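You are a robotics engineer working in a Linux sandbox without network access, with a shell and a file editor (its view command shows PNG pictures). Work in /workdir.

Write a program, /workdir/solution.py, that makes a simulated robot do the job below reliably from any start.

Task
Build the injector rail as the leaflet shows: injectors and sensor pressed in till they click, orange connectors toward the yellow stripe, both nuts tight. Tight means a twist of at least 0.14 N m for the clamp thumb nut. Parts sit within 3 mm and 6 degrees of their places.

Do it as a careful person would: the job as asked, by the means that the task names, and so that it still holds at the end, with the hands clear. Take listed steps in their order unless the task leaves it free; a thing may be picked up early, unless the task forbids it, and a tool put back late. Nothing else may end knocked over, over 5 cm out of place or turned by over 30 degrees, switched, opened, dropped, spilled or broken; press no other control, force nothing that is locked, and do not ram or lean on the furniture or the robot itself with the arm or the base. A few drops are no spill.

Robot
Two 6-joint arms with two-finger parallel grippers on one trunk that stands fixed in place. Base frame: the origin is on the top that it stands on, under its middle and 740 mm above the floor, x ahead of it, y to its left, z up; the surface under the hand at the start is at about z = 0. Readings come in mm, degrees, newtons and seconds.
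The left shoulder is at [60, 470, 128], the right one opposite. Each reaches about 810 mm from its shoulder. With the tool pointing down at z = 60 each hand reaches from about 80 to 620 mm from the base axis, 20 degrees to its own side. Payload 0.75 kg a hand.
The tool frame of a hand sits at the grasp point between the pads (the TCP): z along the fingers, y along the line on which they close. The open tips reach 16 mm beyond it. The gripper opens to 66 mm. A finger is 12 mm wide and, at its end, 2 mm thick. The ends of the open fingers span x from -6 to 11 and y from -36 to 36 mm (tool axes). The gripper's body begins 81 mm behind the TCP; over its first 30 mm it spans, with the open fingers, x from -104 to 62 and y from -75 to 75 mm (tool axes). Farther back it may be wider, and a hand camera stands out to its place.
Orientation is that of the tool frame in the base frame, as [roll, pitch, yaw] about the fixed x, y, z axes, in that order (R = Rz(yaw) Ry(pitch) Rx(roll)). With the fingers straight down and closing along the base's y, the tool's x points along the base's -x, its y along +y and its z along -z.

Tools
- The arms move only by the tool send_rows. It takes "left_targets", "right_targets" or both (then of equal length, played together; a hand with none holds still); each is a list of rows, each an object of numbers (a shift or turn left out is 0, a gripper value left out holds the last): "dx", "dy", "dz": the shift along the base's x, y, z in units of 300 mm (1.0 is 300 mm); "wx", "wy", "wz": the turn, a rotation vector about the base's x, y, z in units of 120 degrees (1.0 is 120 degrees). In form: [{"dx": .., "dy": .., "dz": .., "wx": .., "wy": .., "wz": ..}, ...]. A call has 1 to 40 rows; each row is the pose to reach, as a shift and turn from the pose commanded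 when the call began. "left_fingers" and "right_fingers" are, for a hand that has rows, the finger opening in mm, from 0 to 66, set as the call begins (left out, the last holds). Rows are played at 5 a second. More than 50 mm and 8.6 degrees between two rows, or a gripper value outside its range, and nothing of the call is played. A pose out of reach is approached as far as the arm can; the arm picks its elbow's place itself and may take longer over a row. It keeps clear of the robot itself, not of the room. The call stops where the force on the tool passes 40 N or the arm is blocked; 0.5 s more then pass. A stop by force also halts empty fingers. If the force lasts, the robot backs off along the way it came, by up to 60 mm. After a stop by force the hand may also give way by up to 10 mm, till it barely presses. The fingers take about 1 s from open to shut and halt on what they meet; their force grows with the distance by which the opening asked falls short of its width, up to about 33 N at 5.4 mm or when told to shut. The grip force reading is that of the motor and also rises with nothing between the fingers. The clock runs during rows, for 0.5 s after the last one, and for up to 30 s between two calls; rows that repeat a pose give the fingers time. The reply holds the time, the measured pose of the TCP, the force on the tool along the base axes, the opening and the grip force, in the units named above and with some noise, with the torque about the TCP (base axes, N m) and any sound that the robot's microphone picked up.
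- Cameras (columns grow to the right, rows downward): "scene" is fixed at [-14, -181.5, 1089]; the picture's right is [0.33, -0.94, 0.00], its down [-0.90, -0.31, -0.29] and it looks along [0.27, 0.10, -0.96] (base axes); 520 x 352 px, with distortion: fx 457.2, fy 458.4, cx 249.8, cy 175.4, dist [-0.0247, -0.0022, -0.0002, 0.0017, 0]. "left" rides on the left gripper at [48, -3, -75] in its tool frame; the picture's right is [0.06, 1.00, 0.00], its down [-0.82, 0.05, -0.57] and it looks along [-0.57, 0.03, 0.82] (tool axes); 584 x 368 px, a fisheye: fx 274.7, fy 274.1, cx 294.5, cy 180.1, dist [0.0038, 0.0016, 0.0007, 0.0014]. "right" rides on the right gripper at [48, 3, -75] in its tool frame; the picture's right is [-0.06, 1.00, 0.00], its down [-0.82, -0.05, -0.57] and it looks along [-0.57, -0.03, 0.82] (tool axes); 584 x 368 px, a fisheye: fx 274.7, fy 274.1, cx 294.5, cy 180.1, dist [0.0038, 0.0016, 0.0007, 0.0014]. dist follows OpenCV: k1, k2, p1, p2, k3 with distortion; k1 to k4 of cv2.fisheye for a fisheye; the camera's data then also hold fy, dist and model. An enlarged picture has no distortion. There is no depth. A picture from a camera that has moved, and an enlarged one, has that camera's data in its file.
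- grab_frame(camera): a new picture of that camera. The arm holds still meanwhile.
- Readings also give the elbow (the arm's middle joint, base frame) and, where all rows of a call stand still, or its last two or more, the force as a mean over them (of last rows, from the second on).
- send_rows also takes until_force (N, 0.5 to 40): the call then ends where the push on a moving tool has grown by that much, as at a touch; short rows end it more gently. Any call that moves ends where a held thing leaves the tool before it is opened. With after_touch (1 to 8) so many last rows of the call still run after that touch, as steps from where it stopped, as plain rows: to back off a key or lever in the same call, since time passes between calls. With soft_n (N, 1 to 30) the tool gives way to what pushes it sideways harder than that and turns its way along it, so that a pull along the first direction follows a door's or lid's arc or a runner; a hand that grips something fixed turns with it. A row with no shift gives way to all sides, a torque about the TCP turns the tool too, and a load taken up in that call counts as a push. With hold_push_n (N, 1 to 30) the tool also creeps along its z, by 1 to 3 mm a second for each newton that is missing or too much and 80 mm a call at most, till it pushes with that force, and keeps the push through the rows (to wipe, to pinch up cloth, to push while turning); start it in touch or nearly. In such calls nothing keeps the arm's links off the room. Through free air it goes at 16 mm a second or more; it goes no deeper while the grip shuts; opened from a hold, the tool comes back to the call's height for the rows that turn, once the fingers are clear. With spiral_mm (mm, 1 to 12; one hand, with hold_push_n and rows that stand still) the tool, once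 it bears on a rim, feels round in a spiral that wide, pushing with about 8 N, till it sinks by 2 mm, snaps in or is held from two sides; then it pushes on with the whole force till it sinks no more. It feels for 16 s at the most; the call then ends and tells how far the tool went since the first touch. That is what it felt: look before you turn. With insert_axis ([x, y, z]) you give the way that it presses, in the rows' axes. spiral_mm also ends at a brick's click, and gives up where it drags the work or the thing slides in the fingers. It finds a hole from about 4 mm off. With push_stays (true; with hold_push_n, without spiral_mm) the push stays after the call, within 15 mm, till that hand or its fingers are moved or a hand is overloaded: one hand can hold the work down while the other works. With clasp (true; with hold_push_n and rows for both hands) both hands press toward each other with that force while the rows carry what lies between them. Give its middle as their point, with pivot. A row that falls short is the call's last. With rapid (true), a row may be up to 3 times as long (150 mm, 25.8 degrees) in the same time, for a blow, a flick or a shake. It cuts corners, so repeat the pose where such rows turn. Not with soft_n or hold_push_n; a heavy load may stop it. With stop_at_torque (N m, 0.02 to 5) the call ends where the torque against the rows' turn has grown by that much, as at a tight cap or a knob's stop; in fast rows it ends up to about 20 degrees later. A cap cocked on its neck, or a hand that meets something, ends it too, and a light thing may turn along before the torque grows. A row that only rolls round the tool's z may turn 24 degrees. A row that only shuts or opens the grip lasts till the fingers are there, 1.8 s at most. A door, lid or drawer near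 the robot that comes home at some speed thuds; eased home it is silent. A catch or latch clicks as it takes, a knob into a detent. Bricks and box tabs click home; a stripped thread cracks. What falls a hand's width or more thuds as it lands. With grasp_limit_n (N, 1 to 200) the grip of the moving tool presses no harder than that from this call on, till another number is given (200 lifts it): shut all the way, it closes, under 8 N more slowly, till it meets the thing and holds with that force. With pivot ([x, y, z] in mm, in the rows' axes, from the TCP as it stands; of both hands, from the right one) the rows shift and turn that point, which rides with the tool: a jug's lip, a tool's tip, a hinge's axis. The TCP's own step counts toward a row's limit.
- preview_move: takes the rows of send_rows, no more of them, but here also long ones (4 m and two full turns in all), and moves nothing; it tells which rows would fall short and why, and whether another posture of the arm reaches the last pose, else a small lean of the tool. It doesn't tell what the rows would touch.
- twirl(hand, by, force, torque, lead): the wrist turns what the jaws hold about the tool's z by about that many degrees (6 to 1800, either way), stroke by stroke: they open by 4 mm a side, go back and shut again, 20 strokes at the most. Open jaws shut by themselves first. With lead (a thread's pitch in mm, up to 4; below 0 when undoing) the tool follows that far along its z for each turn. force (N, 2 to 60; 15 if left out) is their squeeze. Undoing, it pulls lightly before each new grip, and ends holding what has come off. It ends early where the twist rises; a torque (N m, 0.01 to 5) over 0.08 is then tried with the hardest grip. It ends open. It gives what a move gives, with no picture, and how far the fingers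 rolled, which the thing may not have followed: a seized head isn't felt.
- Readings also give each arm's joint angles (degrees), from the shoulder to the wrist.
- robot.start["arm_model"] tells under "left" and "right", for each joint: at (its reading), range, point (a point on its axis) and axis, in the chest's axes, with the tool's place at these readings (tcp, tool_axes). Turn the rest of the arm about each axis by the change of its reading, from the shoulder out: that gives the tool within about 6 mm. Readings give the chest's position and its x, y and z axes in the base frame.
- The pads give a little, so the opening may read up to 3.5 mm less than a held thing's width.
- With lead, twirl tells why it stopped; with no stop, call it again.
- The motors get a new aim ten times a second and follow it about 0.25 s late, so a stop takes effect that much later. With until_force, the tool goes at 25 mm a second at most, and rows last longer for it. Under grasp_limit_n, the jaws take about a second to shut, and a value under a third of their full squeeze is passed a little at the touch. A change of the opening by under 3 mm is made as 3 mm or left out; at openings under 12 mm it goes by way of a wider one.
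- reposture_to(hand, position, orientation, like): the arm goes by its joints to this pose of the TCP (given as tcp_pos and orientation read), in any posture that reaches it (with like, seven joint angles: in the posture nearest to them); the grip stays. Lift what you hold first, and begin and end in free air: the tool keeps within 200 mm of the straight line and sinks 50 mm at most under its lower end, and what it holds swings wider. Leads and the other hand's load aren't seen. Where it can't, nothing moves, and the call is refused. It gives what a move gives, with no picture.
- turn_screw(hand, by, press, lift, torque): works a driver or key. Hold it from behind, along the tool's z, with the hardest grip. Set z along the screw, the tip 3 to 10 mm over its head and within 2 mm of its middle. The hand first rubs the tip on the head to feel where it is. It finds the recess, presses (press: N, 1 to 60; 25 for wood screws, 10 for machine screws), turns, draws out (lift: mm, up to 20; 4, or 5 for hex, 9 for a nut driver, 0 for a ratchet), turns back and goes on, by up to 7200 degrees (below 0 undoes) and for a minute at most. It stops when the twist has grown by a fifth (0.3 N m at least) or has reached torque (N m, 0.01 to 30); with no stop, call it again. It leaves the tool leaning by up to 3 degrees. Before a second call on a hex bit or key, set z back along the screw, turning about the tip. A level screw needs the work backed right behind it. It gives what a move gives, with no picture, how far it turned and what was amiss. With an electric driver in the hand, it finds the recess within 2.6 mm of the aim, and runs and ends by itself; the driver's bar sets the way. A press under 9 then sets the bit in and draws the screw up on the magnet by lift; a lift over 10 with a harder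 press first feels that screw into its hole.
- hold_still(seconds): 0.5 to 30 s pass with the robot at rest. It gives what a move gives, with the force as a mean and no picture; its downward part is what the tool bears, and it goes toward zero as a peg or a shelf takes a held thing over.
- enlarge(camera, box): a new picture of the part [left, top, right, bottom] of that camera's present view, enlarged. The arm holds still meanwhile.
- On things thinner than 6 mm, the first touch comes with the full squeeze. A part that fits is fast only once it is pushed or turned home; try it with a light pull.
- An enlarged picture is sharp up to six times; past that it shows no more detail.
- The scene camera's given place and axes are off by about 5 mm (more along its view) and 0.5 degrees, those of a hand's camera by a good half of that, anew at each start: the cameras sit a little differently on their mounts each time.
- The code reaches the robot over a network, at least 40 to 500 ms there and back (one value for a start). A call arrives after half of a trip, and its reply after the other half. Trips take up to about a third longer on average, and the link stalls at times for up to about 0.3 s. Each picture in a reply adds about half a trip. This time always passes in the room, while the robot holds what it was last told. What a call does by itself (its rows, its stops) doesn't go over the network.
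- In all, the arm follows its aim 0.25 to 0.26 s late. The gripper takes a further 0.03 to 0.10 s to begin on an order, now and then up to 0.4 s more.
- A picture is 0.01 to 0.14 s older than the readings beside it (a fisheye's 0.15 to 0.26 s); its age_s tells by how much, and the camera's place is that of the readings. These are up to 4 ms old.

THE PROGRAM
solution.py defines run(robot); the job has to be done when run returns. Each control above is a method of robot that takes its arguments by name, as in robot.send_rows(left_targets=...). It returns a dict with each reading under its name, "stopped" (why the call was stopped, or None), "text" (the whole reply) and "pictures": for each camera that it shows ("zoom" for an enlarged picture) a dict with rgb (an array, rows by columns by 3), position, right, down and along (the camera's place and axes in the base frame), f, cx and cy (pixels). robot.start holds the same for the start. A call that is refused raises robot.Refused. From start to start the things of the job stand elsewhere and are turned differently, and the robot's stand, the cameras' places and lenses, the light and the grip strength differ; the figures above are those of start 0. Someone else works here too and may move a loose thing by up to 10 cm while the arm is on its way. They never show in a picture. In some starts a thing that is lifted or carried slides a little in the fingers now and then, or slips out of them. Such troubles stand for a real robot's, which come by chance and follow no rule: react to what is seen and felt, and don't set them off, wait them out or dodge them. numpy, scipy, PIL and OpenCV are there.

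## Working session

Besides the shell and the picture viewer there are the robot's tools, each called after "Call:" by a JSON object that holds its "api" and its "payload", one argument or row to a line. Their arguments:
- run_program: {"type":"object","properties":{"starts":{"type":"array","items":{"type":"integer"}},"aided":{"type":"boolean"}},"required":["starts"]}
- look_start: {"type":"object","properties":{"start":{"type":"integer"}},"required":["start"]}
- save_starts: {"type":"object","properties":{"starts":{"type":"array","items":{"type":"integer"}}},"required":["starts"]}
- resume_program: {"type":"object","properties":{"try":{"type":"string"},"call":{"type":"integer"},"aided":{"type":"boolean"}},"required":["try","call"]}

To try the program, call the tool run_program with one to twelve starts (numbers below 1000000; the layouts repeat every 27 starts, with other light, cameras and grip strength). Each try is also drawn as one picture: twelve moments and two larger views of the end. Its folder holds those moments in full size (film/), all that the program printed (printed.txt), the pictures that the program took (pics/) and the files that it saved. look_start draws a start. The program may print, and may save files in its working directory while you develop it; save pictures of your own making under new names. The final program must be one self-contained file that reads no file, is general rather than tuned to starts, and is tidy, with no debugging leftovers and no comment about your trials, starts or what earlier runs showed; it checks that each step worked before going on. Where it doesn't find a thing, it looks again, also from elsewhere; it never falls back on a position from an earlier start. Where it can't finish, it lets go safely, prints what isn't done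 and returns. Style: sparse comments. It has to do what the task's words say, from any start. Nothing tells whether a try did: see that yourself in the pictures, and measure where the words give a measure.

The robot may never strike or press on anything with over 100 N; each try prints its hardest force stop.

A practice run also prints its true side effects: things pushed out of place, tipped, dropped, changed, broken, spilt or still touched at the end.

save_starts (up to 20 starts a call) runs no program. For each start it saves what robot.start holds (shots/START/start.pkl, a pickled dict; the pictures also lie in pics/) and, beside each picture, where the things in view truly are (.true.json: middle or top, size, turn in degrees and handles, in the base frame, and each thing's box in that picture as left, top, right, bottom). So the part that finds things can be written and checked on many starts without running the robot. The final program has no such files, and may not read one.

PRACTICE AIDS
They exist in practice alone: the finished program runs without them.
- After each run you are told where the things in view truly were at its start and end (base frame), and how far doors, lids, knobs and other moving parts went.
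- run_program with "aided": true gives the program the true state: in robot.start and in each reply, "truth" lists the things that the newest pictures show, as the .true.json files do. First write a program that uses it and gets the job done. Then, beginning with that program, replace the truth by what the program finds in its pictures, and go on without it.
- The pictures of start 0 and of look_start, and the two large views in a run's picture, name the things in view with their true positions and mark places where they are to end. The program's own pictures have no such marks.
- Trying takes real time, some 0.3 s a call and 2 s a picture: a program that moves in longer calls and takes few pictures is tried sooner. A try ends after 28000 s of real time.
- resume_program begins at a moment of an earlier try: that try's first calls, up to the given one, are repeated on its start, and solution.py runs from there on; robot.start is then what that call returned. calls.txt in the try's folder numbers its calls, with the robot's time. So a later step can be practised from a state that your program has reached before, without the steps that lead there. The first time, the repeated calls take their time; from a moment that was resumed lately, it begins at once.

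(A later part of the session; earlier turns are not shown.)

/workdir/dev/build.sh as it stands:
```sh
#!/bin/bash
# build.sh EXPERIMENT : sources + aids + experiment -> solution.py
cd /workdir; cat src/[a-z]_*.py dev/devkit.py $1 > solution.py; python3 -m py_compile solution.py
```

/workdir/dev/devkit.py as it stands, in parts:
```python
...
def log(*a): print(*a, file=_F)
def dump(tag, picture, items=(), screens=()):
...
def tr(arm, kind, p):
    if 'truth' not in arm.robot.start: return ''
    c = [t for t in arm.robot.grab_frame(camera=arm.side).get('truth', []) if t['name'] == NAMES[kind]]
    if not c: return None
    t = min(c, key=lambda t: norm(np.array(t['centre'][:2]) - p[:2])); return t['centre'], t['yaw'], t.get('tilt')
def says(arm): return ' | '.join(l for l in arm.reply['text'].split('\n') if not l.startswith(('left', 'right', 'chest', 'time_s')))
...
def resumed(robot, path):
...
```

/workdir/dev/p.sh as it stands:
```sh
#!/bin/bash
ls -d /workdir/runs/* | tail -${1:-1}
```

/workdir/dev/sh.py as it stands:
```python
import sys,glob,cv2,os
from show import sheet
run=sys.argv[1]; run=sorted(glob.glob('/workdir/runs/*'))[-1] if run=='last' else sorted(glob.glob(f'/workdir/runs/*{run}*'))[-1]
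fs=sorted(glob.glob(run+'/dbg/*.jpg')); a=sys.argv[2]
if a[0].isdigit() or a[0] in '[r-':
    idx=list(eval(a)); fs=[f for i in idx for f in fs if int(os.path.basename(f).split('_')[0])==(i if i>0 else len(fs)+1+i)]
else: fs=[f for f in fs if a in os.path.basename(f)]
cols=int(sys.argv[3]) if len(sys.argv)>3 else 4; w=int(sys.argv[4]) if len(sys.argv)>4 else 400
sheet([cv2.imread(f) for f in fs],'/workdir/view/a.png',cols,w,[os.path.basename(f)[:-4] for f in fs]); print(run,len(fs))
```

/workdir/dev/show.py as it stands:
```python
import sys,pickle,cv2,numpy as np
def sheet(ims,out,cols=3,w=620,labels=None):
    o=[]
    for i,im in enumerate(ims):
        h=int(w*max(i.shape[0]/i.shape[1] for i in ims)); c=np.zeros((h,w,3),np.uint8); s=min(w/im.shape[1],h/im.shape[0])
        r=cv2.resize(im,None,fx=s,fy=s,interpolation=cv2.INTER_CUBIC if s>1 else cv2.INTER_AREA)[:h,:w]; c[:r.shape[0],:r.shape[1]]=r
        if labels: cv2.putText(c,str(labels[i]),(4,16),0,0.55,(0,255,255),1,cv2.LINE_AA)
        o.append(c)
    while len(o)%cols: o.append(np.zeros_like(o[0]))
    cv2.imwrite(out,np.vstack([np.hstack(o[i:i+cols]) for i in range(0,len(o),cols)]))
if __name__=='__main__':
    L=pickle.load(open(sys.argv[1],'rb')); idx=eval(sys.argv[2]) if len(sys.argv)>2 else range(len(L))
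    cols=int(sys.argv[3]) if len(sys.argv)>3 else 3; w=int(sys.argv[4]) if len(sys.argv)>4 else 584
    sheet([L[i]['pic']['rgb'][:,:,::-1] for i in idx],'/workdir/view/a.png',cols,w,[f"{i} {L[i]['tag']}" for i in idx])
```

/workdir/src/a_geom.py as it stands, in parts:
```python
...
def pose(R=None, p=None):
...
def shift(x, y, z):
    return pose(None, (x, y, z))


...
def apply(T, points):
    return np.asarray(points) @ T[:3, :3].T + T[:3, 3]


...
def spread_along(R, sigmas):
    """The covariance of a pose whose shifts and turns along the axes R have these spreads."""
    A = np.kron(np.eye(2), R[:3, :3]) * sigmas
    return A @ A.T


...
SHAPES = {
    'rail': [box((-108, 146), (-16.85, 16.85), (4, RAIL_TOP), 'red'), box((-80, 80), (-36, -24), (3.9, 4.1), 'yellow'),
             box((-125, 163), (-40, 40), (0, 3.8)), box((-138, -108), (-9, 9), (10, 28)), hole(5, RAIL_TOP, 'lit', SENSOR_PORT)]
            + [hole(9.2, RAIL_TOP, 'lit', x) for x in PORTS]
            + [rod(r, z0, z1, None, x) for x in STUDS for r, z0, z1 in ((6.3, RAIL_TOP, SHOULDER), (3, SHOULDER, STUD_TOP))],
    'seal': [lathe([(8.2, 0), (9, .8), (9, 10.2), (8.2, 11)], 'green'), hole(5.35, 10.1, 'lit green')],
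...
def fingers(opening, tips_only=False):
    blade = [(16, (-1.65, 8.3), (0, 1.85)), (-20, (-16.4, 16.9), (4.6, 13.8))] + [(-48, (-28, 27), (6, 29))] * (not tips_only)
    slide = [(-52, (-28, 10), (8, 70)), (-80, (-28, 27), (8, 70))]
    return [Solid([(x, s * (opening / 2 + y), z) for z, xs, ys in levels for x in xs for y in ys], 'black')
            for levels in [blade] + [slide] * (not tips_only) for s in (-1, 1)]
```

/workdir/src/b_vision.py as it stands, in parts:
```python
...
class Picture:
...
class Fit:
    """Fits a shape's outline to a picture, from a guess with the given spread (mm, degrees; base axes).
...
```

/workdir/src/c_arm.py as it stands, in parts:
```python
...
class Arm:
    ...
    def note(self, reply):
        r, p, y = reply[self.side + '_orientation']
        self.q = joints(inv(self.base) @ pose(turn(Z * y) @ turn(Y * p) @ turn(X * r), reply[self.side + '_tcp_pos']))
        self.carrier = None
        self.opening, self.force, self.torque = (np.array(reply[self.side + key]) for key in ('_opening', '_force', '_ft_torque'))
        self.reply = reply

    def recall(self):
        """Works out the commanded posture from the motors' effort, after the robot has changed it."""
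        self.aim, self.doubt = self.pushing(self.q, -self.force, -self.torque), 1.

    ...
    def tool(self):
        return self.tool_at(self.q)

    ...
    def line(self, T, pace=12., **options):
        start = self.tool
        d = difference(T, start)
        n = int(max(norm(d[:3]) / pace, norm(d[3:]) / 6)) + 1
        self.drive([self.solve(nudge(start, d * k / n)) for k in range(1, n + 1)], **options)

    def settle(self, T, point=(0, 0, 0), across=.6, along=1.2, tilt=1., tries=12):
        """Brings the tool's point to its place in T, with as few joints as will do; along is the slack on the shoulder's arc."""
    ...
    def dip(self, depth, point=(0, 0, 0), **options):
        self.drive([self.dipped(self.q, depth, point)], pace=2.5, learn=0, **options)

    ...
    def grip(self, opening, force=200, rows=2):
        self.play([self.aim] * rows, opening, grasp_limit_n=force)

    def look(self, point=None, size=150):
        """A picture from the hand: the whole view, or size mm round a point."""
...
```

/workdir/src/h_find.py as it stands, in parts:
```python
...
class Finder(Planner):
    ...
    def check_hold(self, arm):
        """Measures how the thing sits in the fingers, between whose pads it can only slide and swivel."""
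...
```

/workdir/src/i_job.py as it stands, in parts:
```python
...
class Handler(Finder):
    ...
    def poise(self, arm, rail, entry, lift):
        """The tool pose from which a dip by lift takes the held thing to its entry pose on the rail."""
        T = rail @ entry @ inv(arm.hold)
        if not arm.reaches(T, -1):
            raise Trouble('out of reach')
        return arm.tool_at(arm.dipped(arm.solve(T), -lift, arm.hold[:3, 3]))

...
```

Call:
{"api": "resume_program", "payload": {
  "try": "041_start15",
  "call": 620,
  "aided": true
}}

```text
start 15: the program ran to its end; ended at 1011 s after 42 calls; force stops 0; side effects: ir nut1 is still touched; picture: runs/043_start15/film.png
truly, at the start (base frame, mm): injector rail body middle [280.0, -42.0, 45.0], turned -90.0 degrees; injector seal middle [89.0, 207.0, 6.0], turned 158.0 degrees; injector seal middle [400.0, 319.0, 6.0], turned 29.0 degrees; injector seal middle [194.0, 39.0, 6.0], turned 57.0 degrees; injector seal middle [379.0, 84.0, 6.0], turned -118.0 degrees; clamp bar middle [236.0, -240.0, 4.0], turned -5.0 degrees; gas injector middle [221.0, 241.0, 10.0], turned 170.0 degrees; gas injector middle [375.0, -25.0, 10.0], turned -164.0 degrees; gas injector middle [476.0, 249.0, 10.0], turned -163.0 degrees; gas injector middle [177.0, -76.0, 10.0], turned -24.0 degrees; clamp thumb nut middle [466.0, -371.0, 8.0], turned 101.0 degrees; clamp thumb nut middle [174.0, -148.0, 8.0], turned -41.0 degrees; pressure sensor middle [87.0, -228.0, 11.0], turned 112.0 degrees; injector block middle [315.0, 250.0, 16.0], turned -90.0 degrees; leaflet middle [529.0, -125.0, 133.0], turned -88.0 degrees; sensor block middle [360.0, -360.0, 10.0], turned -90.0 degrees
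truly, at the end (base frame, mm): injector rail body middle [280.0, -43.0, 45.0], turned -90.0 degrees; injector seal middle [280.0, -90.0, 35.0], turned 136.0 degrees; clamp bar middle [281.0, -31.0, 79.0], turned 90.0 degrees; gas injector middle [273.0, -10.0, 53.0], turned -90.0 degrees; gas injector middle [273.0, -90.0, 53.0], turned -88.0 degrees; gas injector middle [273.0, 30.0, 53.0], turned -89.0 degrees; gas injector middle [273.0, -50.0, 53.0], turned -88.0 degrees; clamp thumb nut middle [466.0, -371.0, 8.0], turned 101.0 degrees; clamp thumb nut middle [280.0, 64.0, 96.0], turned 162.0 degrees; pressure sensor middle [280.0, -158.0, 43.0], turned -84.0 degrees; injector block middle [315.0, 250.0, 16.0], turned -90.0 degrees; sensor block middle [360.0, -360.0, 10.0], turned -90.0 degrees; leaflet middle [529.0, -125.0, 133.0], turned -88.0 degrees
```

```bash
cd /workdir; cat $(dev/p.sh)/out.txt | cut -c1-200; cd dev; python3 sh.py last "range(1,11)" 5 320
```

```text
now [-61.22  24.27  78.95   1.93  80.19  28.79] [285.25  60.32 109.32] [ 1.2 -0.9 -2.3] 19.8 ([280.0, 64.0, 96.0], -21.0, 0) ([280.0, -43.0, 45.0], -90.0, 0)
roll [-61.11  24.29  78.85   1.66  80.68   7.61] [284.68  61.42 109.67] [-2.6  4.5 -2.4] 20.5 ([280.0, 64.0, 97.0], -16.0, 0) ([280.0, -43.0, 45.0], -90.0, 0)
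roll [-61.    24.29  78.8    1.33  80.66 -14.59] [284.61  61.02 109.92] [-1.9  4.2 -2. ] 20.5 ([280.0, 63.0, 97.0], 7.0, 0) ([280.0, -43.0, 45.0], -90.0, 0)
roll [-61.    24.26  78.83   1.25  80.66 -36.27] [284.32  61.02 110.02] [-0.2  1.2 -0.2] 20.5 ([280.0, 64.0, 97.0], 29.0, 0) ([280.0, -43.0, 45.0], -90.0, 0)
roll [-60.82  24.29  78.74   0.64  80.59 -57.9 ] [284.07  60.12 110.2 ] [-0.1 -0.2  0.8] 20.5 ([280.0, 64.0, 97.0], 50.0, 0) ([280.0, -43.0, 45.0], -90.0, 0)
roll [-60.82  24.28  78.91   0.49  80.18 -80.21] [283.99  59.32 109.46] [ 2.  -4.4  3.3] 20.5 ([280.0, 63.0, 97.0], 73.0, 1) ([280.0, -43.0, 45.0], -90.0, 0)
roll [ -60.76   24.22   78.98    0.37   79.94 -101.86] [284.31  58.92 109.61] [ 1.5 -2.6  0.8] 20.5 ([280.0, 63.0, 97.0], 95.0, 0) ([280.0, -43.0, 45.0], -90.0, 0)
roll [ -60.74   24.08   79.27    0.33   79.4  -123.94] [284.62  58.42 109.29] [ 2.8 -7.5  6.3] 20.5 ([280.0, 63.0, 96.0], 118.0, 0) ([280.0, -43.0, 45.0], -90.0, 0)
roll [ -60.77   23.64   80.      0.55   78.42 -146.  ] [285.13  58.53 109.19] [  5.5 -10.5   5.1] 20.5 ([280.0, 64.0, 96.0], 140.0, 0) ([280.0, -43.0, 45.0], -90.0, 0)
roll [ -60.79   23.56   80.13    0.82   78.18 -168.16] [285.92  58.73 109.09] [ 3.8 -4.4  1.3] 20.5 ([280.0, 64.0, 96.0], 162.0, 0) ([280.0, -43.0, 45.0], -90.0, 0)
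/workdir/runs/043_start15 10
```

View /workdir/view/a.png

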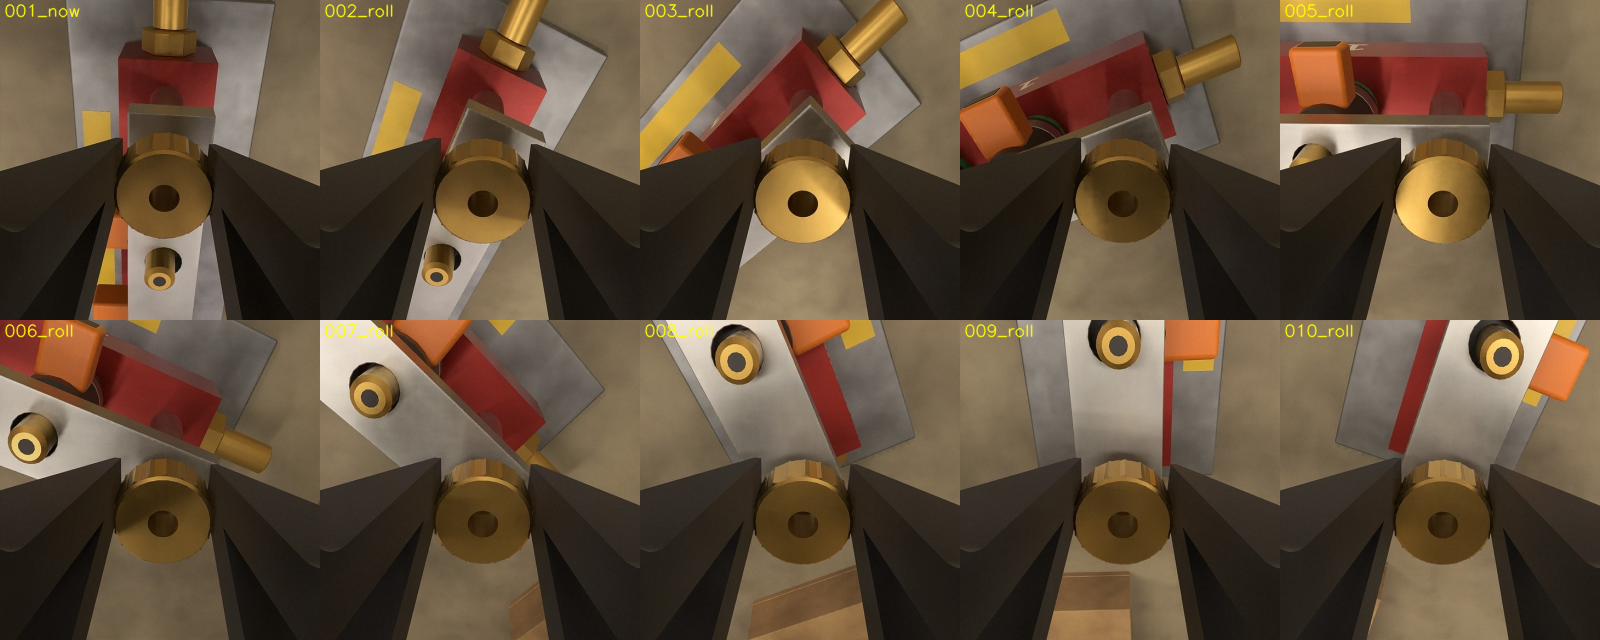

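```bash
cd /workdir; grep -n " 1002.1 s" runs/042_start15/calls.txt; cat > dev/x8.py <<'E'
def run(robot):
    J = resumed(robot, '/workdir/runs/042_start15/aligned.pkl')
    rail, seat = _pk.load(open('/workdir/runs/042_start15/rs.pkl', 'rb'))
    try:
        arm = J.arms[0]; p = apply(J.rail.T, (-94, 0, 90))
        def st(tag):
            log(tag, 't%.0f' % arm.reply['time_s'], (inv(rail) @ arm.tool @ arm.hold)[:3, 3], arm.force, arm.opening, tr(arm, 'nut', p), tr(arm, 'rail', p), says(arm))
        arm.grip(0, 200, 4); st('hard')
        for dx, dy in ((0, 0), (-1.5, 0), (-3.5, 0), (1.5, 0), (-1.5, 2), (-1.5, -2)):
            T = J.poise(arm, rail, shift(dx, dy, 0) @ seat, 3)
            arm.settle(T, arm.hold[:3, 3], .4, 1, 1); st('poised')
            arm.dip(5, arm.hold[:3, 3]); st('  dipped')
            arm.note(robot.send_rows(left_targets=[{}] * 3, hold_push_n=5, spiral_mm=4)); st('  spiral'); arm.recall()
            dump('sp', arm.look(apply(arm.tool, (0, 0, 15)), 70))
            arm.line(shift(0, 0, 10) @ arm.tool)
            J.check_hold(arm)
    except Exception:
        import traceback; log(traceback.format_exc())
E
dev/build.sh dev/x8.py; cd dev; python3 sh.py 042 "[11,12,13,14,16,17]" 3 500
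```

```text
619:619 1002.1 s send_rows
620:620 1002.1 s enlarge
/workdir/runs/042_start15 6
```

View /workdir/view/a.png

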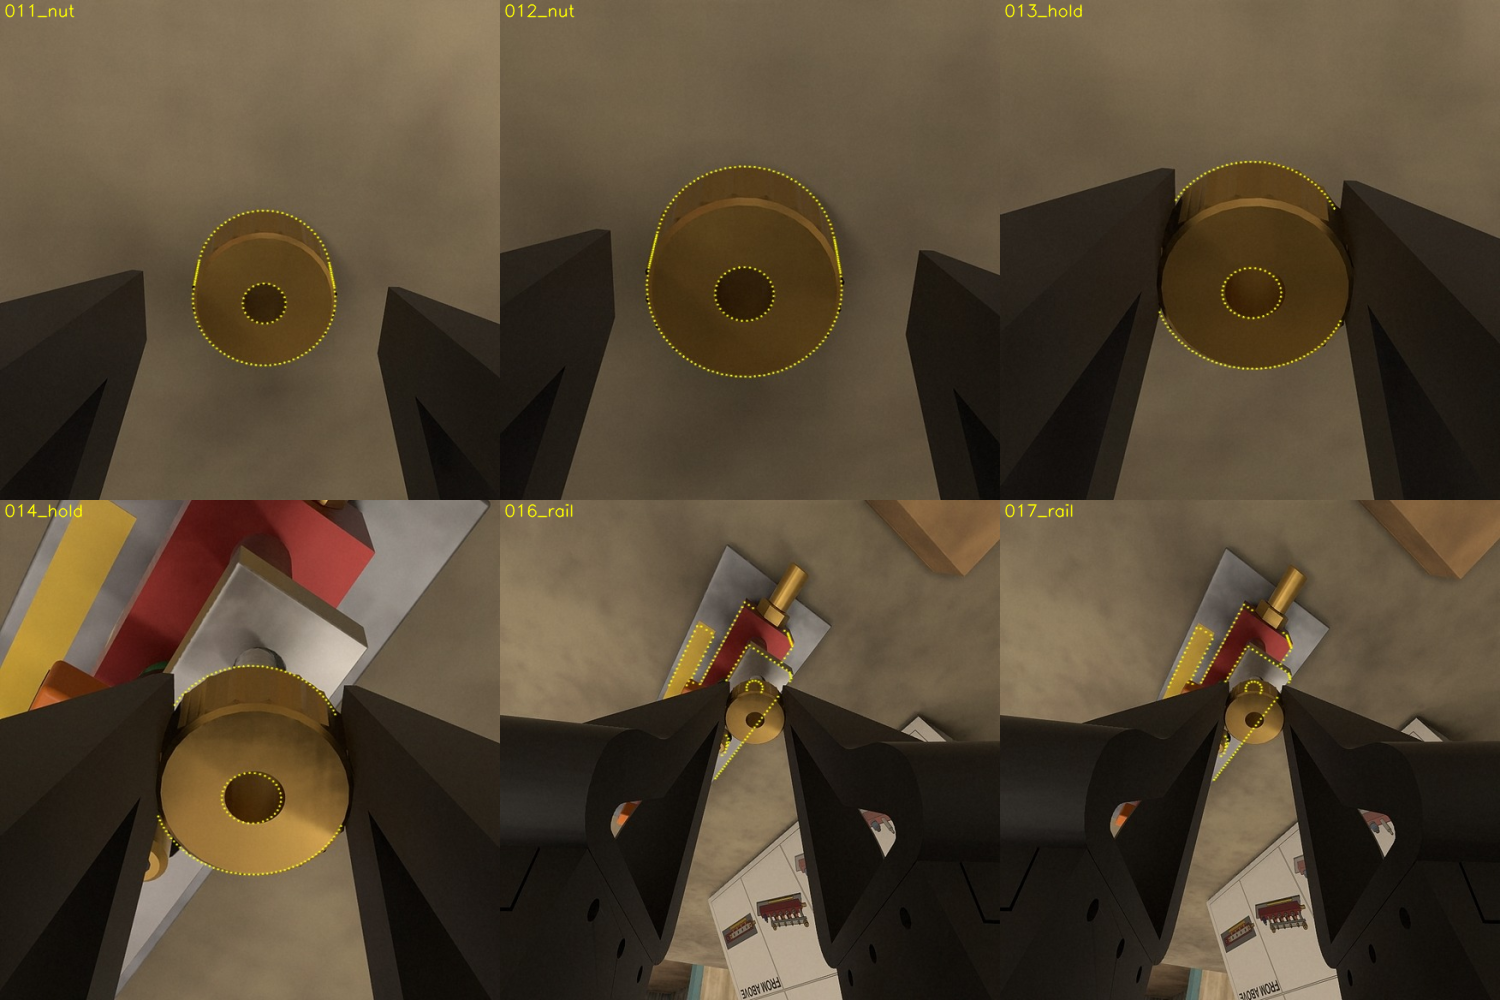

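Call:
{"api": "resume_program", "payload": {
  "try": "042_start15",
  "call": 620,
  "aided": true
}}

```text
start 15: the program ran to its end; ended at 1169 s after 119 calls; force stops 0; side effects: ir nut0 is still touched; picture: runs/044_start15/film.png
truly, at the start (base frame, mm): injector rail body middle [280.0, -42.0, 45.0], turned -90.0 degrees; injector seal middle [89.0, 207.0, 6.0], turned 158.0 degrees; injector seal middle [400.0, 319.0, 6.0], turned 29.0 degrees; injector seal middle [194.0, 39.0, 6.0], turned 57.0 degrees; injector seal middle [379.0, 84.0, 6.0], turned -118.0 degrees; clamp bar middle [236.0, -240.0, 4.0], turned -5.0 degrees; gas injector middle [221.0, 241.0, 10.0], turned 170.0 degrees; gas injector middle [375.0, -25.0, 10.0], turned -164.0 degrees; gas injector middle [476.0, 249.0, 10.0], turned -163.0 degrees; gas injector middle [177.0, -76.0, 10.0], turned -24.0 degrees; clamp thumb nut middle [466.0, -371.0, 8.0], turned 101.0 degrees; clamp thumb nut middle [174.0, -148.0, 8.0], turned -41.0 degrees; pressure sensor middle [87.0, -228.0, 11.0], turned 112.0 degrees; injector block middle [315.0, 250.0, 16.0], turned -90.0 degrees; leaflet middle [529.0, -125.0, 133.0], turned -88.0 degrees; sensor block middle [360.0, -360.0, 10.0], turned -90.0 degrees
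truly, at the end (base frame, mm): injector rail body middle [280.0, -42.0, 47.0], turned -87.0 degrees; injector seal middle [282.0, -90.0, 36.0], turned 138.0 degrees; injector seal middle [277.0, 30.0, 39.0], turned -157.0 degrees; clamp bar middle [279.0, -31.0, 81.0], turned 93.0 degrees; gas injector middle [271.0, -10.0, 57.0], turned -87.0 degrees; gas injector middle [275.0, -90.0, 55.0], turned -86.0 degrees; gas injector middle [269.0, 30.0, 57.0], turned -87.0 degrees; gas injector middle [273.0, -50.0, 56.0], turned -86.0 degrees; clamp thumb nut middle [275.0, 63.0, 101.0], turned 96.0 degrees; clamp thumb nut middle [174.0, -148.0, 8.0], turned -41.0 degrees; pressure sensor middle [285.0, -157.0, 44.0], turned -81.0 degrees; injector block middle [315.0, 250.0, 16.0], turned -90.0 degrees; sensor block middle [360.0, -360.0, 10.0], turned -90.0 degrees; leaflet middle [529.0, -125.0, 133.0], turned -88.0 degrees
```

```bash
cd /workdir; cat $(dev/p.sh)/out.txt | cut -c1-420
```

```text
hard t1005 [-94.08   0.26  93.31] [-1.9  4.7 -2.9] 19.4 ([281.0, 62.0, 103.0], 97.0, 1) ([280.0, -43.0, 45.0], -90.0, 0) 
poised t1005 [-94.08   0.26  93.31] [-1.9  4.7 -2.9] 19.4 ([281.0, 62.0, 103.0], 97.0, 1) ([280.0, -43.0, 45.0], -90.0, 0) 
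  dipped t1008 [-94.06   0.02  88.3 ] [-1.2  3.4 -1.3] 19.4 ([281.0, 62.0, 98.0], 97.0, 0) ([280.0, -43.0, 45.0], -90.0, 0) 
  spiral t1025 [-95.6   -4.76  86.93] [-5.8  2.8 18.8] 19.4 ([275.0, 64.0, 96.0], 96.0, 0) ([277.0, -42.0, 45.0], -89.0, 0) the left tool went since the first touch: [-5.5, 2.9, -1.5]
     firm 0.82 slid 0.78 [-0.02  0.   -0.44  0.    0.64 -0.  ]
  #2 hold 0.82 126 [ 0.06 -0.12  0.22  0.    0.   -0.  ] brass 0.8 lit 0.8
poised t1045 [-96.31  -0.15  92.71] [ 0.6 -1.9 -1.8] 19.4 ([280.0, 65.0, 102.0], 97.0, 1) ([278.0, -42.0, 45.0], -89.0, 0) 
  dipped t1048 [-96.31   0.59  87.95] [ 2.2 -3.8  1.5] 19.4 ([281.0, 65.0, 98.0], 97.0, 0) ([278.0, -42.0, 45.0], -89.0, 0) 
  spiral t1056 [-96.78  -7.35  87.9 ] [-0.4 -5.5  4.5] 19.4 ([273.0, 66.0, 98.0], 96.0, 1) ([278.0, -42.0, 45.0], -89.0, 0) the left tool went since the first touch: [-8.3, 1.2, -0.1]
     firm 0.72 slid 0.79 [ 0.18  0.   -0.36  0.    1.76 -0.  ]
  #4 hold 0.72 126 [-0.03  0.05  0.13  0.01  0.   -0.  ] brass 0.8 lit 0.6
poised t1070 [-97.23   0.38  93.73] [ 0.  -1.7 -0.8] 19.4 ([280.0, 66.0, 103.0], 97.0, 1) ([278.0, -42.0, 45.0], -89.0, 0) 
  dipped t1073 [-97.86   0.1   88.28] [ 0.6 -1.4 -1.7] 19.4 ([280.0, 67.0, 98.0], 97.0, 2) ([278.0, -42.0, 45.0], -89.0, 0) 
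  spiral t1088 [-94.84  -4.11  86.51] [ 2.3 -4.8  6.8] 19.4 ([276.0, 65.0, 96.0], 96.0, 0) ([277.0, -42.0, 45.0], -89.0, 0) the left tool went since the first touch: [-4.6, -2.6, -1.4] | stopped in row 3 (left hand): it sank and bears again, or is held from two sides; the commanded pose is now the measured one
     firm 0.75 slid 0.74 [ 1.17  0.   -0.45  0.    1.14 -0.  ]
  #6 hold 0.75 127 [-0.48  0.89  0.09  0.    0.    0.  ] brass 0.8 lit 0.7
poised t1108 [-91.93   0.92  93.61] [-1.9  3.7 -2.5] 19.4 ([281.0, 61.0, 103.0], 97.0, 2) ([277.0, -42.0, 45.0], -89.0, 0) 
  dipped t1111 [-91.02   0.89  90.05] [-2.7  5.  -3.3] 19.4 ([281.0, 60.0, 100.0], 97.0, 2) ([277.0, -42.0, 45.0], -89.0, 0) 
  spiral t1118 [-88.65   5.62  82.22] [ 2.9 -5.   2.2] 19.4 ([285.0, 58.0, 92.0], 97.0, 3) ([277.0, -42.0, 45.0], -89.0, 0) the left tool went since the first touch: [2.9, 0.2, -5.5] | stopped in row 3 (left hand): it sank and bears again, or is held from two sides; the commanded pose is now the measured one
     firm 0.62 slid 0.80 [ 0.18  0.   -0.43  0.    3.92  0.  ]
  #8 hold 0.80 128 [-0.11  0.18  0.42  3.44  1.89  0.06] brass 0.8 lit 0.8
poised t1125 [-95.2    1.87  92.18] [-0.6  1.6 -2.5] 19.4 ([282.0, 64.0, 102.0], 97.0, 0) ([277.0, -42.0, 45.0], -89.0, 0) 
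  dipped t1127 [-95.56   1.99  88.07] [ 0.6 -0.4 -1. ] 19.4 ([282.0, 65.0, 98.0], 97.0, 0) ([277.0, -42.0, 45.0], -89.0, 0) 
  spiral t1139 [-91.21   8.89  80.84] [ 2.6 -3.9  4.1] 19.4 ([288.0, 60.0, 90.0], 97.0, 1) ([277.0, -42.0, 45.0], -89.0, 0) the left tool went since the first touch: [5.6, -2.3, -7.3] | stopped in row 3 (left hand): it sank and bears again, or is held from two sides; the commanded pose is now the measured one
     firm 0.66 slid 0.66 [-0.07  0.   -0.03  0.    1.72 -0.  ]
  #10 hold 0.66 127 [ 0.06 -0.1  -0.07  0.01  0.   -0.  ] brass 0.8 lit 0.5
poised t1154 [-95.41  -1.66  93.86] [-2.3  3.7 -2.6] 19.4 ([278.0, 65.0, 103.0], 96.0, 1) ([277.0, -42.0, 45.0], -89.0, 0) 
  dipped t1156 [-95.92  -1.74  89.01] [-2.2  3.3 -3.1] 19.4 ([278.0, 65.0, 99.0], 96.0, 2) ([277.0, -42.0, 45.0], -89.0, 0) 
  spiral t1168 [-95.63  -5.03  85.97] [ 2.7 -3.3  9. ] 19.4 ([275.0, 65.0, 96.0], 96.0, 0) ([280.0, -42.0, 45.0], -87.0, 0) the left tool went since the first touch: [-4.8, 2.3, -1.8] | stopped in row 3 (left hand): it sank and bears again, or is held from two sides; the commanded pose is now the measured one
     firm 0.80 slid 0.84 [-0.    0.   -0.99  0.    0.91 -0.  ]
  #12 hold 0.80 129 [ 0.12 -0.21  0.49  0.01  0.   -0.  ] brass 0.8 lit 0.8
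```

```bash
cd /workdir; cat > dev/x8.py <<'E'
def run(robot):
    J = resumed(robot, '/workdir/runs/041_start15/clampbar.pkl')
    try:
        arm = J.arms[0]; arm.recall(); p = apply(J.rail.T, (-94, 0, 90))
        def st(tag):
            log(tag, arm.q, arm.tool[:3, 3], arm.force, arm.opening, tr(arm, 'nut', p), tr(arm, 'rail', p))
            dump(tag, arm.look(apply(arm.tool, (0, 0, 15)), 70))
        st('now')
        for k in range(7):
            arm.dip(1.2, relax=False); st('dip')
    except Exception:
        import traceback; log(traceback.format_exc())
E
dev/build.sh dev/x8.py
```

```text
(no output)
```

Call:
{"api": "resume_program", "payload": {
  "try": "041_start15",
  "call": 704,
  "aided": true
}}

```text
start 15: the program ran to its end; ended at 1147 s after 34 calls; force stops 0; side effects: ir nut1 is still touched; picture: runs/045_start15/film.png
truly, at the start (base frame, mm): injector rail body middle [280.0, -42.0, 45.0], turned -90.0 degrees; injector seal middle [89.0, 207.0, 6.0], turned 158.0 degrees; injector seal middle [400.0, 319.0, 6.0], turned 29.0 degrees; injector seal middle [194.0, 39.0, 6.0], turned 57.0 degrees; injector seal middle [379.0, 84.0, 6.0], turned -118.0 degrees; clamp bar middle [236.0, -240.0, 4.0], turned -5.0 degrees; gas injector middle [221.0, 241.0, 10.0], turned 170.0 degrees; gas injector middle [375.0, -25.0, 10.0], turned -164.0 degrees; gas injector middle [476.0, 249.0, 10.0], turned -163.0 degrees; gas injector middle [177.0, -76.0, 10.0], turned -24.0 degrees; clamp thumb nut middle [466.0, -371.0, 8.0], turned 101.0 degrees; clamp thumb nut middle [174.0, -148.0, 8.0], turned -41.0 degrees; pressure sensor middle [87.0, -228.0, 11.0], turned 112.0 degrees; injector block middle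 [315.0, 250.0, 16.0], turned -90.0 degrees; leaflet middle [529.0, -125.0, 133.0], turned -88.0 degrees; sensor block middle [360.0, -360.0, 10.0], turned -90.0 degrees
truly, at the end (base frame, mm): injector rail body middle [281.0, -37.0, 45.0], turned -90.0 degrees; injector seal middle [281.0, -45.0, 35.0], turned -134.0 degrees; injector seal middle [281.0, -85.0, 35.0], turned 136.0 degrees; injector seal middle [280.0, 35.0, 35.0], turned -158.0 degrees; injector seal middle [281.0, -5.0, 35.0], turned -160.0 degrees; clamp bar middle [281.0, -26.0, 79.0], turned 90.0 degrees; gas injector middle [273.0, -5.0, 53.0], turned -90.0 degrees; gas injector middle [274.0, -85.0, 53.0], turned -88.0 degrees; gas injector middle [273.0, 35.0, 53.0], turned -89.0 degrees; gas injector middle [274.0, -45.0, 53.0], turned -88.0 degrees; clamp thumb nut middle [139.0, 1.0, 8.0], turned -116.0 degrees; clamp thumb nut middle [280.0, 69.0, 96.0], turned -143.0 degrees; pressure sensor middle [281.0, -153.0, 43.0], turned -83.0 degrees; injector block middle [315.0, 250.0, 16.0], turned -90.0 degrees; sensor block middle [360.0, -360.0, 10.0], turned -90.0 degrees; leaflet middle [529.0, -125.0, 133.0], turned -88.0 degrees
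```

```bash
cd /workdir; cat $(dev/p.sh)/out.txt | cut -c1-220 | head -20
```

```text
now [-60.36  24.31  78.54   1.02  81.13 149.12] [288.05  63.41 111.1 ] [-1.5  3.3 -2.4] 20.1 ([281.0, 68.0, 102.0], -139.0, 3) ([280.0, -37.0, 45.0], -90.0, 0)
dip [-60.3   24.86  78.6    1.03  81.23 148.8 ] [288.07  64.41 106.27] [-1.   1.9  5.2] 19.8 ([280.0, 69.0, 96.0], -143.0, 0) ([280.0, -37.0, 45.0], -90.0, 0)
dip [-60.29  24.89  78.63   1.03  81.18 148.72] [288.17  64.41 105.87] [ 1.3 -1.9 10.9] 20.1 ([280.0, 69.0, 96.0], -143.0, 0) ([281.0, -37.0, 45.0], -90.0, 0)
dip [-60.28  24.9   78.64   1.02  81.16 148.62] [288.17  64.41 105.77] [-2.9  5.9  6.2] 19.8 ([280.0, 69.0, 96.0], -143.0, 0) ([281.0, -37.0, 45.0], -90.0, 0)
dip [-60.28  24.9   78.64   1.02  81.16 148.62] [288.17  64.41 105.77] [-3.2  5.4  4.8] 19.8 ([280.0, 69.0, 96.0], -143.0, 0) ([281.0, -37.0, 45.0], -90.0, 0)
dip [-60.26  24.96  78.55   0.96  81.28 148.56] [288.18  64.41 105.76] [-2.8  4.6  5.8] 19.8 ([280.0, 69.0, 96.0], -143.0, 0) ([281.0, -37.0, 45.0], -90.0, 0)
dip [-60.23  24.96  78.54   0.96  81.28 148.59] [288.38  64.51 105.76] [-3.1  4.9  5.2] 19.8 ([280.0, 69.0, 96.0], -143.0, 0) ([281.0, -37.0, 45.0], -90.0, 0)
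dip [-60.23  24.96  78.54   0.96  81.28 148.59] [288.38  64.51 105.76] [-2.5  3.4  6.7] 19.8 ([280.0, 69.0, 96.0], -143.0, 0) ([281.0, -37.0, 45.0], -90.0, 0)
```

```bash
cd /workdir/dev; cat lib.py; cat > h1.py <<'E'
from lib import *
import glob, pickle
for f in sorted(glob.glob('../runs/04[124]_start15/dbg/*hold.pkl')):
    d = pickle.load(open(f, 'rb')); p = Picture(d['data']); p.pose = d['pose']; T = d['items'][0]; tool = d['screens'][0]
    H = inv(tool) @ T
    if abs(H[2, 3] - 20) > 4 or H[2,2] > -.95 or not ('041' not in f or int(f.split('/')[-1][:3]) > 168): continue
    out = []
    for op in (19.8, 22.5, 24):
        G = tool @ pose(H[:3, :3], H[:3, 3])
        fit = Fit(SHAPES['nut'], G, p, [(fingers(op), tool)], 4, spread_along(tool, (2, .5, 2, .001, .5, .001)), Z * 10)
        out.append('%.2f %s' % (fit.score, (inv(tool) @ fit.T)[:3, 3]))
    print(f[8:11], f.split('/')[-1][:3], H[:3, 3], *out, sep=' | ')
E
python3 h1.py
```

```text
import glob, pickle, json, os, sys
exec(compile(''.join(open(f).read() for f in sorted(glob.glob('/workdir/src/[a-z]_*.py'))), 'src', 'exec'))
np.set_printoptions(precision=2, suppress=True, linewidth=200)
def log(*a): pass
def dump(*a): return 0
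from show import sheet
def survey(path):
    d = pickle.load(open(path, 'rb')); ps = []
    for p in d['pictures']:
        P = Picture(p['data']); P.pose = p['pose']; P.tag = p['tag']; ps.append(P)
    truth = []
    for t in [t for ts in d['truth'] for t in ts]:
        if not any(u['name'] == t['name'] and norm(np.subtract(u['centre'], t['centre'])) < 5 for u in truth): truth.append(t)
    return ps, truth, d['rail']
def crop(P, p, size, out=240):
    c = apply(inv(P.pose), p); u = P.project(c)[0]; h = size / 2 * P.f / norm(c)
    M = np.array([[out / 2 / h, 0, out / 2 - u[0] * out / 2 / h], [0, out / 2 / h, out / 2 - u[1] * out / 2 / h]])
    return cv2.warpAffine(P.rgb[:, :, ::-1], M, (out, out), flags=cv2.INTER_CUBIC)
041 | 171 | [-0.18 -0.   19.24] | 0.88 [-0.13 -0.   19.06] | 0.73 [-0.18 -0.02 19.15] | 0.73 [-0.18 -0.02 19.15]
041 | 180 | [-1.32 -0.   20.21] | 0.92 [-1.42 -0.03 20.35] | 0.72 [-1.45 -0.03 20.39] | 0.72 [-1.45 -0.03 20.39]
041 | 181 | [-1.35 -0.   20.14] | 0.93 [-1.37  0.01 20.17] | 0.74 [-1.36  0.01 20.16] | 0.74 [-1.36  0.01 20.16]
041 | 207 | [-1.72  0.   18.  ] | 0.70 [-1.69  0.12 17.91] | 0.56 [-1.69  0.12 17.91] | 0.56 [-1.69  0.12 17.91]
041 | 208 | [-1.74  0.   18.1 ] | 0.72 [-1.75  0.1  18.12] | 0.63 [-1.76  0.1  18.12] | 0.63 [-1.76  0.1  18.12]
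042 | 013 | [-0.39  0.   21.01] | 0.84 [-0.35  0.37 21.  ] | 0.65 [-0.35  0.37 21.  ] | 0.65 [-0.35  0.37 21.01]
042 | 014 | [-0.29  0.   20.94] | 0.92 [-0.54  0.35 21.4 ] | 0.70 [-0.53  0.33 21.39] | 0.70 [-0.54  0.33 21.39]
044 | 002 | [-0.44  0.   20.73] | 0.95 [-0.51  0.28 20.96] | 0.70 [-0.52  0.27 20.98] | 0.71 [-0.52  0.27 20.98]
044 | 004 | [-0.38  0.   20.6 ] | 0.91 [-0.51  0.31 21.01] | 0.70 [-0.51  0.29 21.01] | 0.70 [-0.51  0.29 21.  ]
044 | 006 | [ 0.62  0.   20.45] | 0.91 [ 0.68  0.3  20.53] | 0.71 [ 0.65  0.29 20.58] | 0.71 [ 0.64  0.29 20.59]
044 | 008 | [ 1.49  0.   19.97] | 0.93 [ 1.47  0.3  20.12] | 0.72 [ 1.43  0.28 20.18] | 0.72 [ 1.43  0.28 20.18]
044 | 010 | [ 1.38  0.   20.06] | 0.91 [ 1.45  0.36 20.19] | 0.73 [ 1.42  0.35 20.23] | 0.73 [ 1.43  0.34 20.22]
044 | 012 | [ 1.09  0.   19.6 ] | 0.95 [ 1.33  0.3  19.37] | 0.75 [ 1.31  0.28 19.4 ] | 0.75 [ 1.31  0.28 19.4 ]
```

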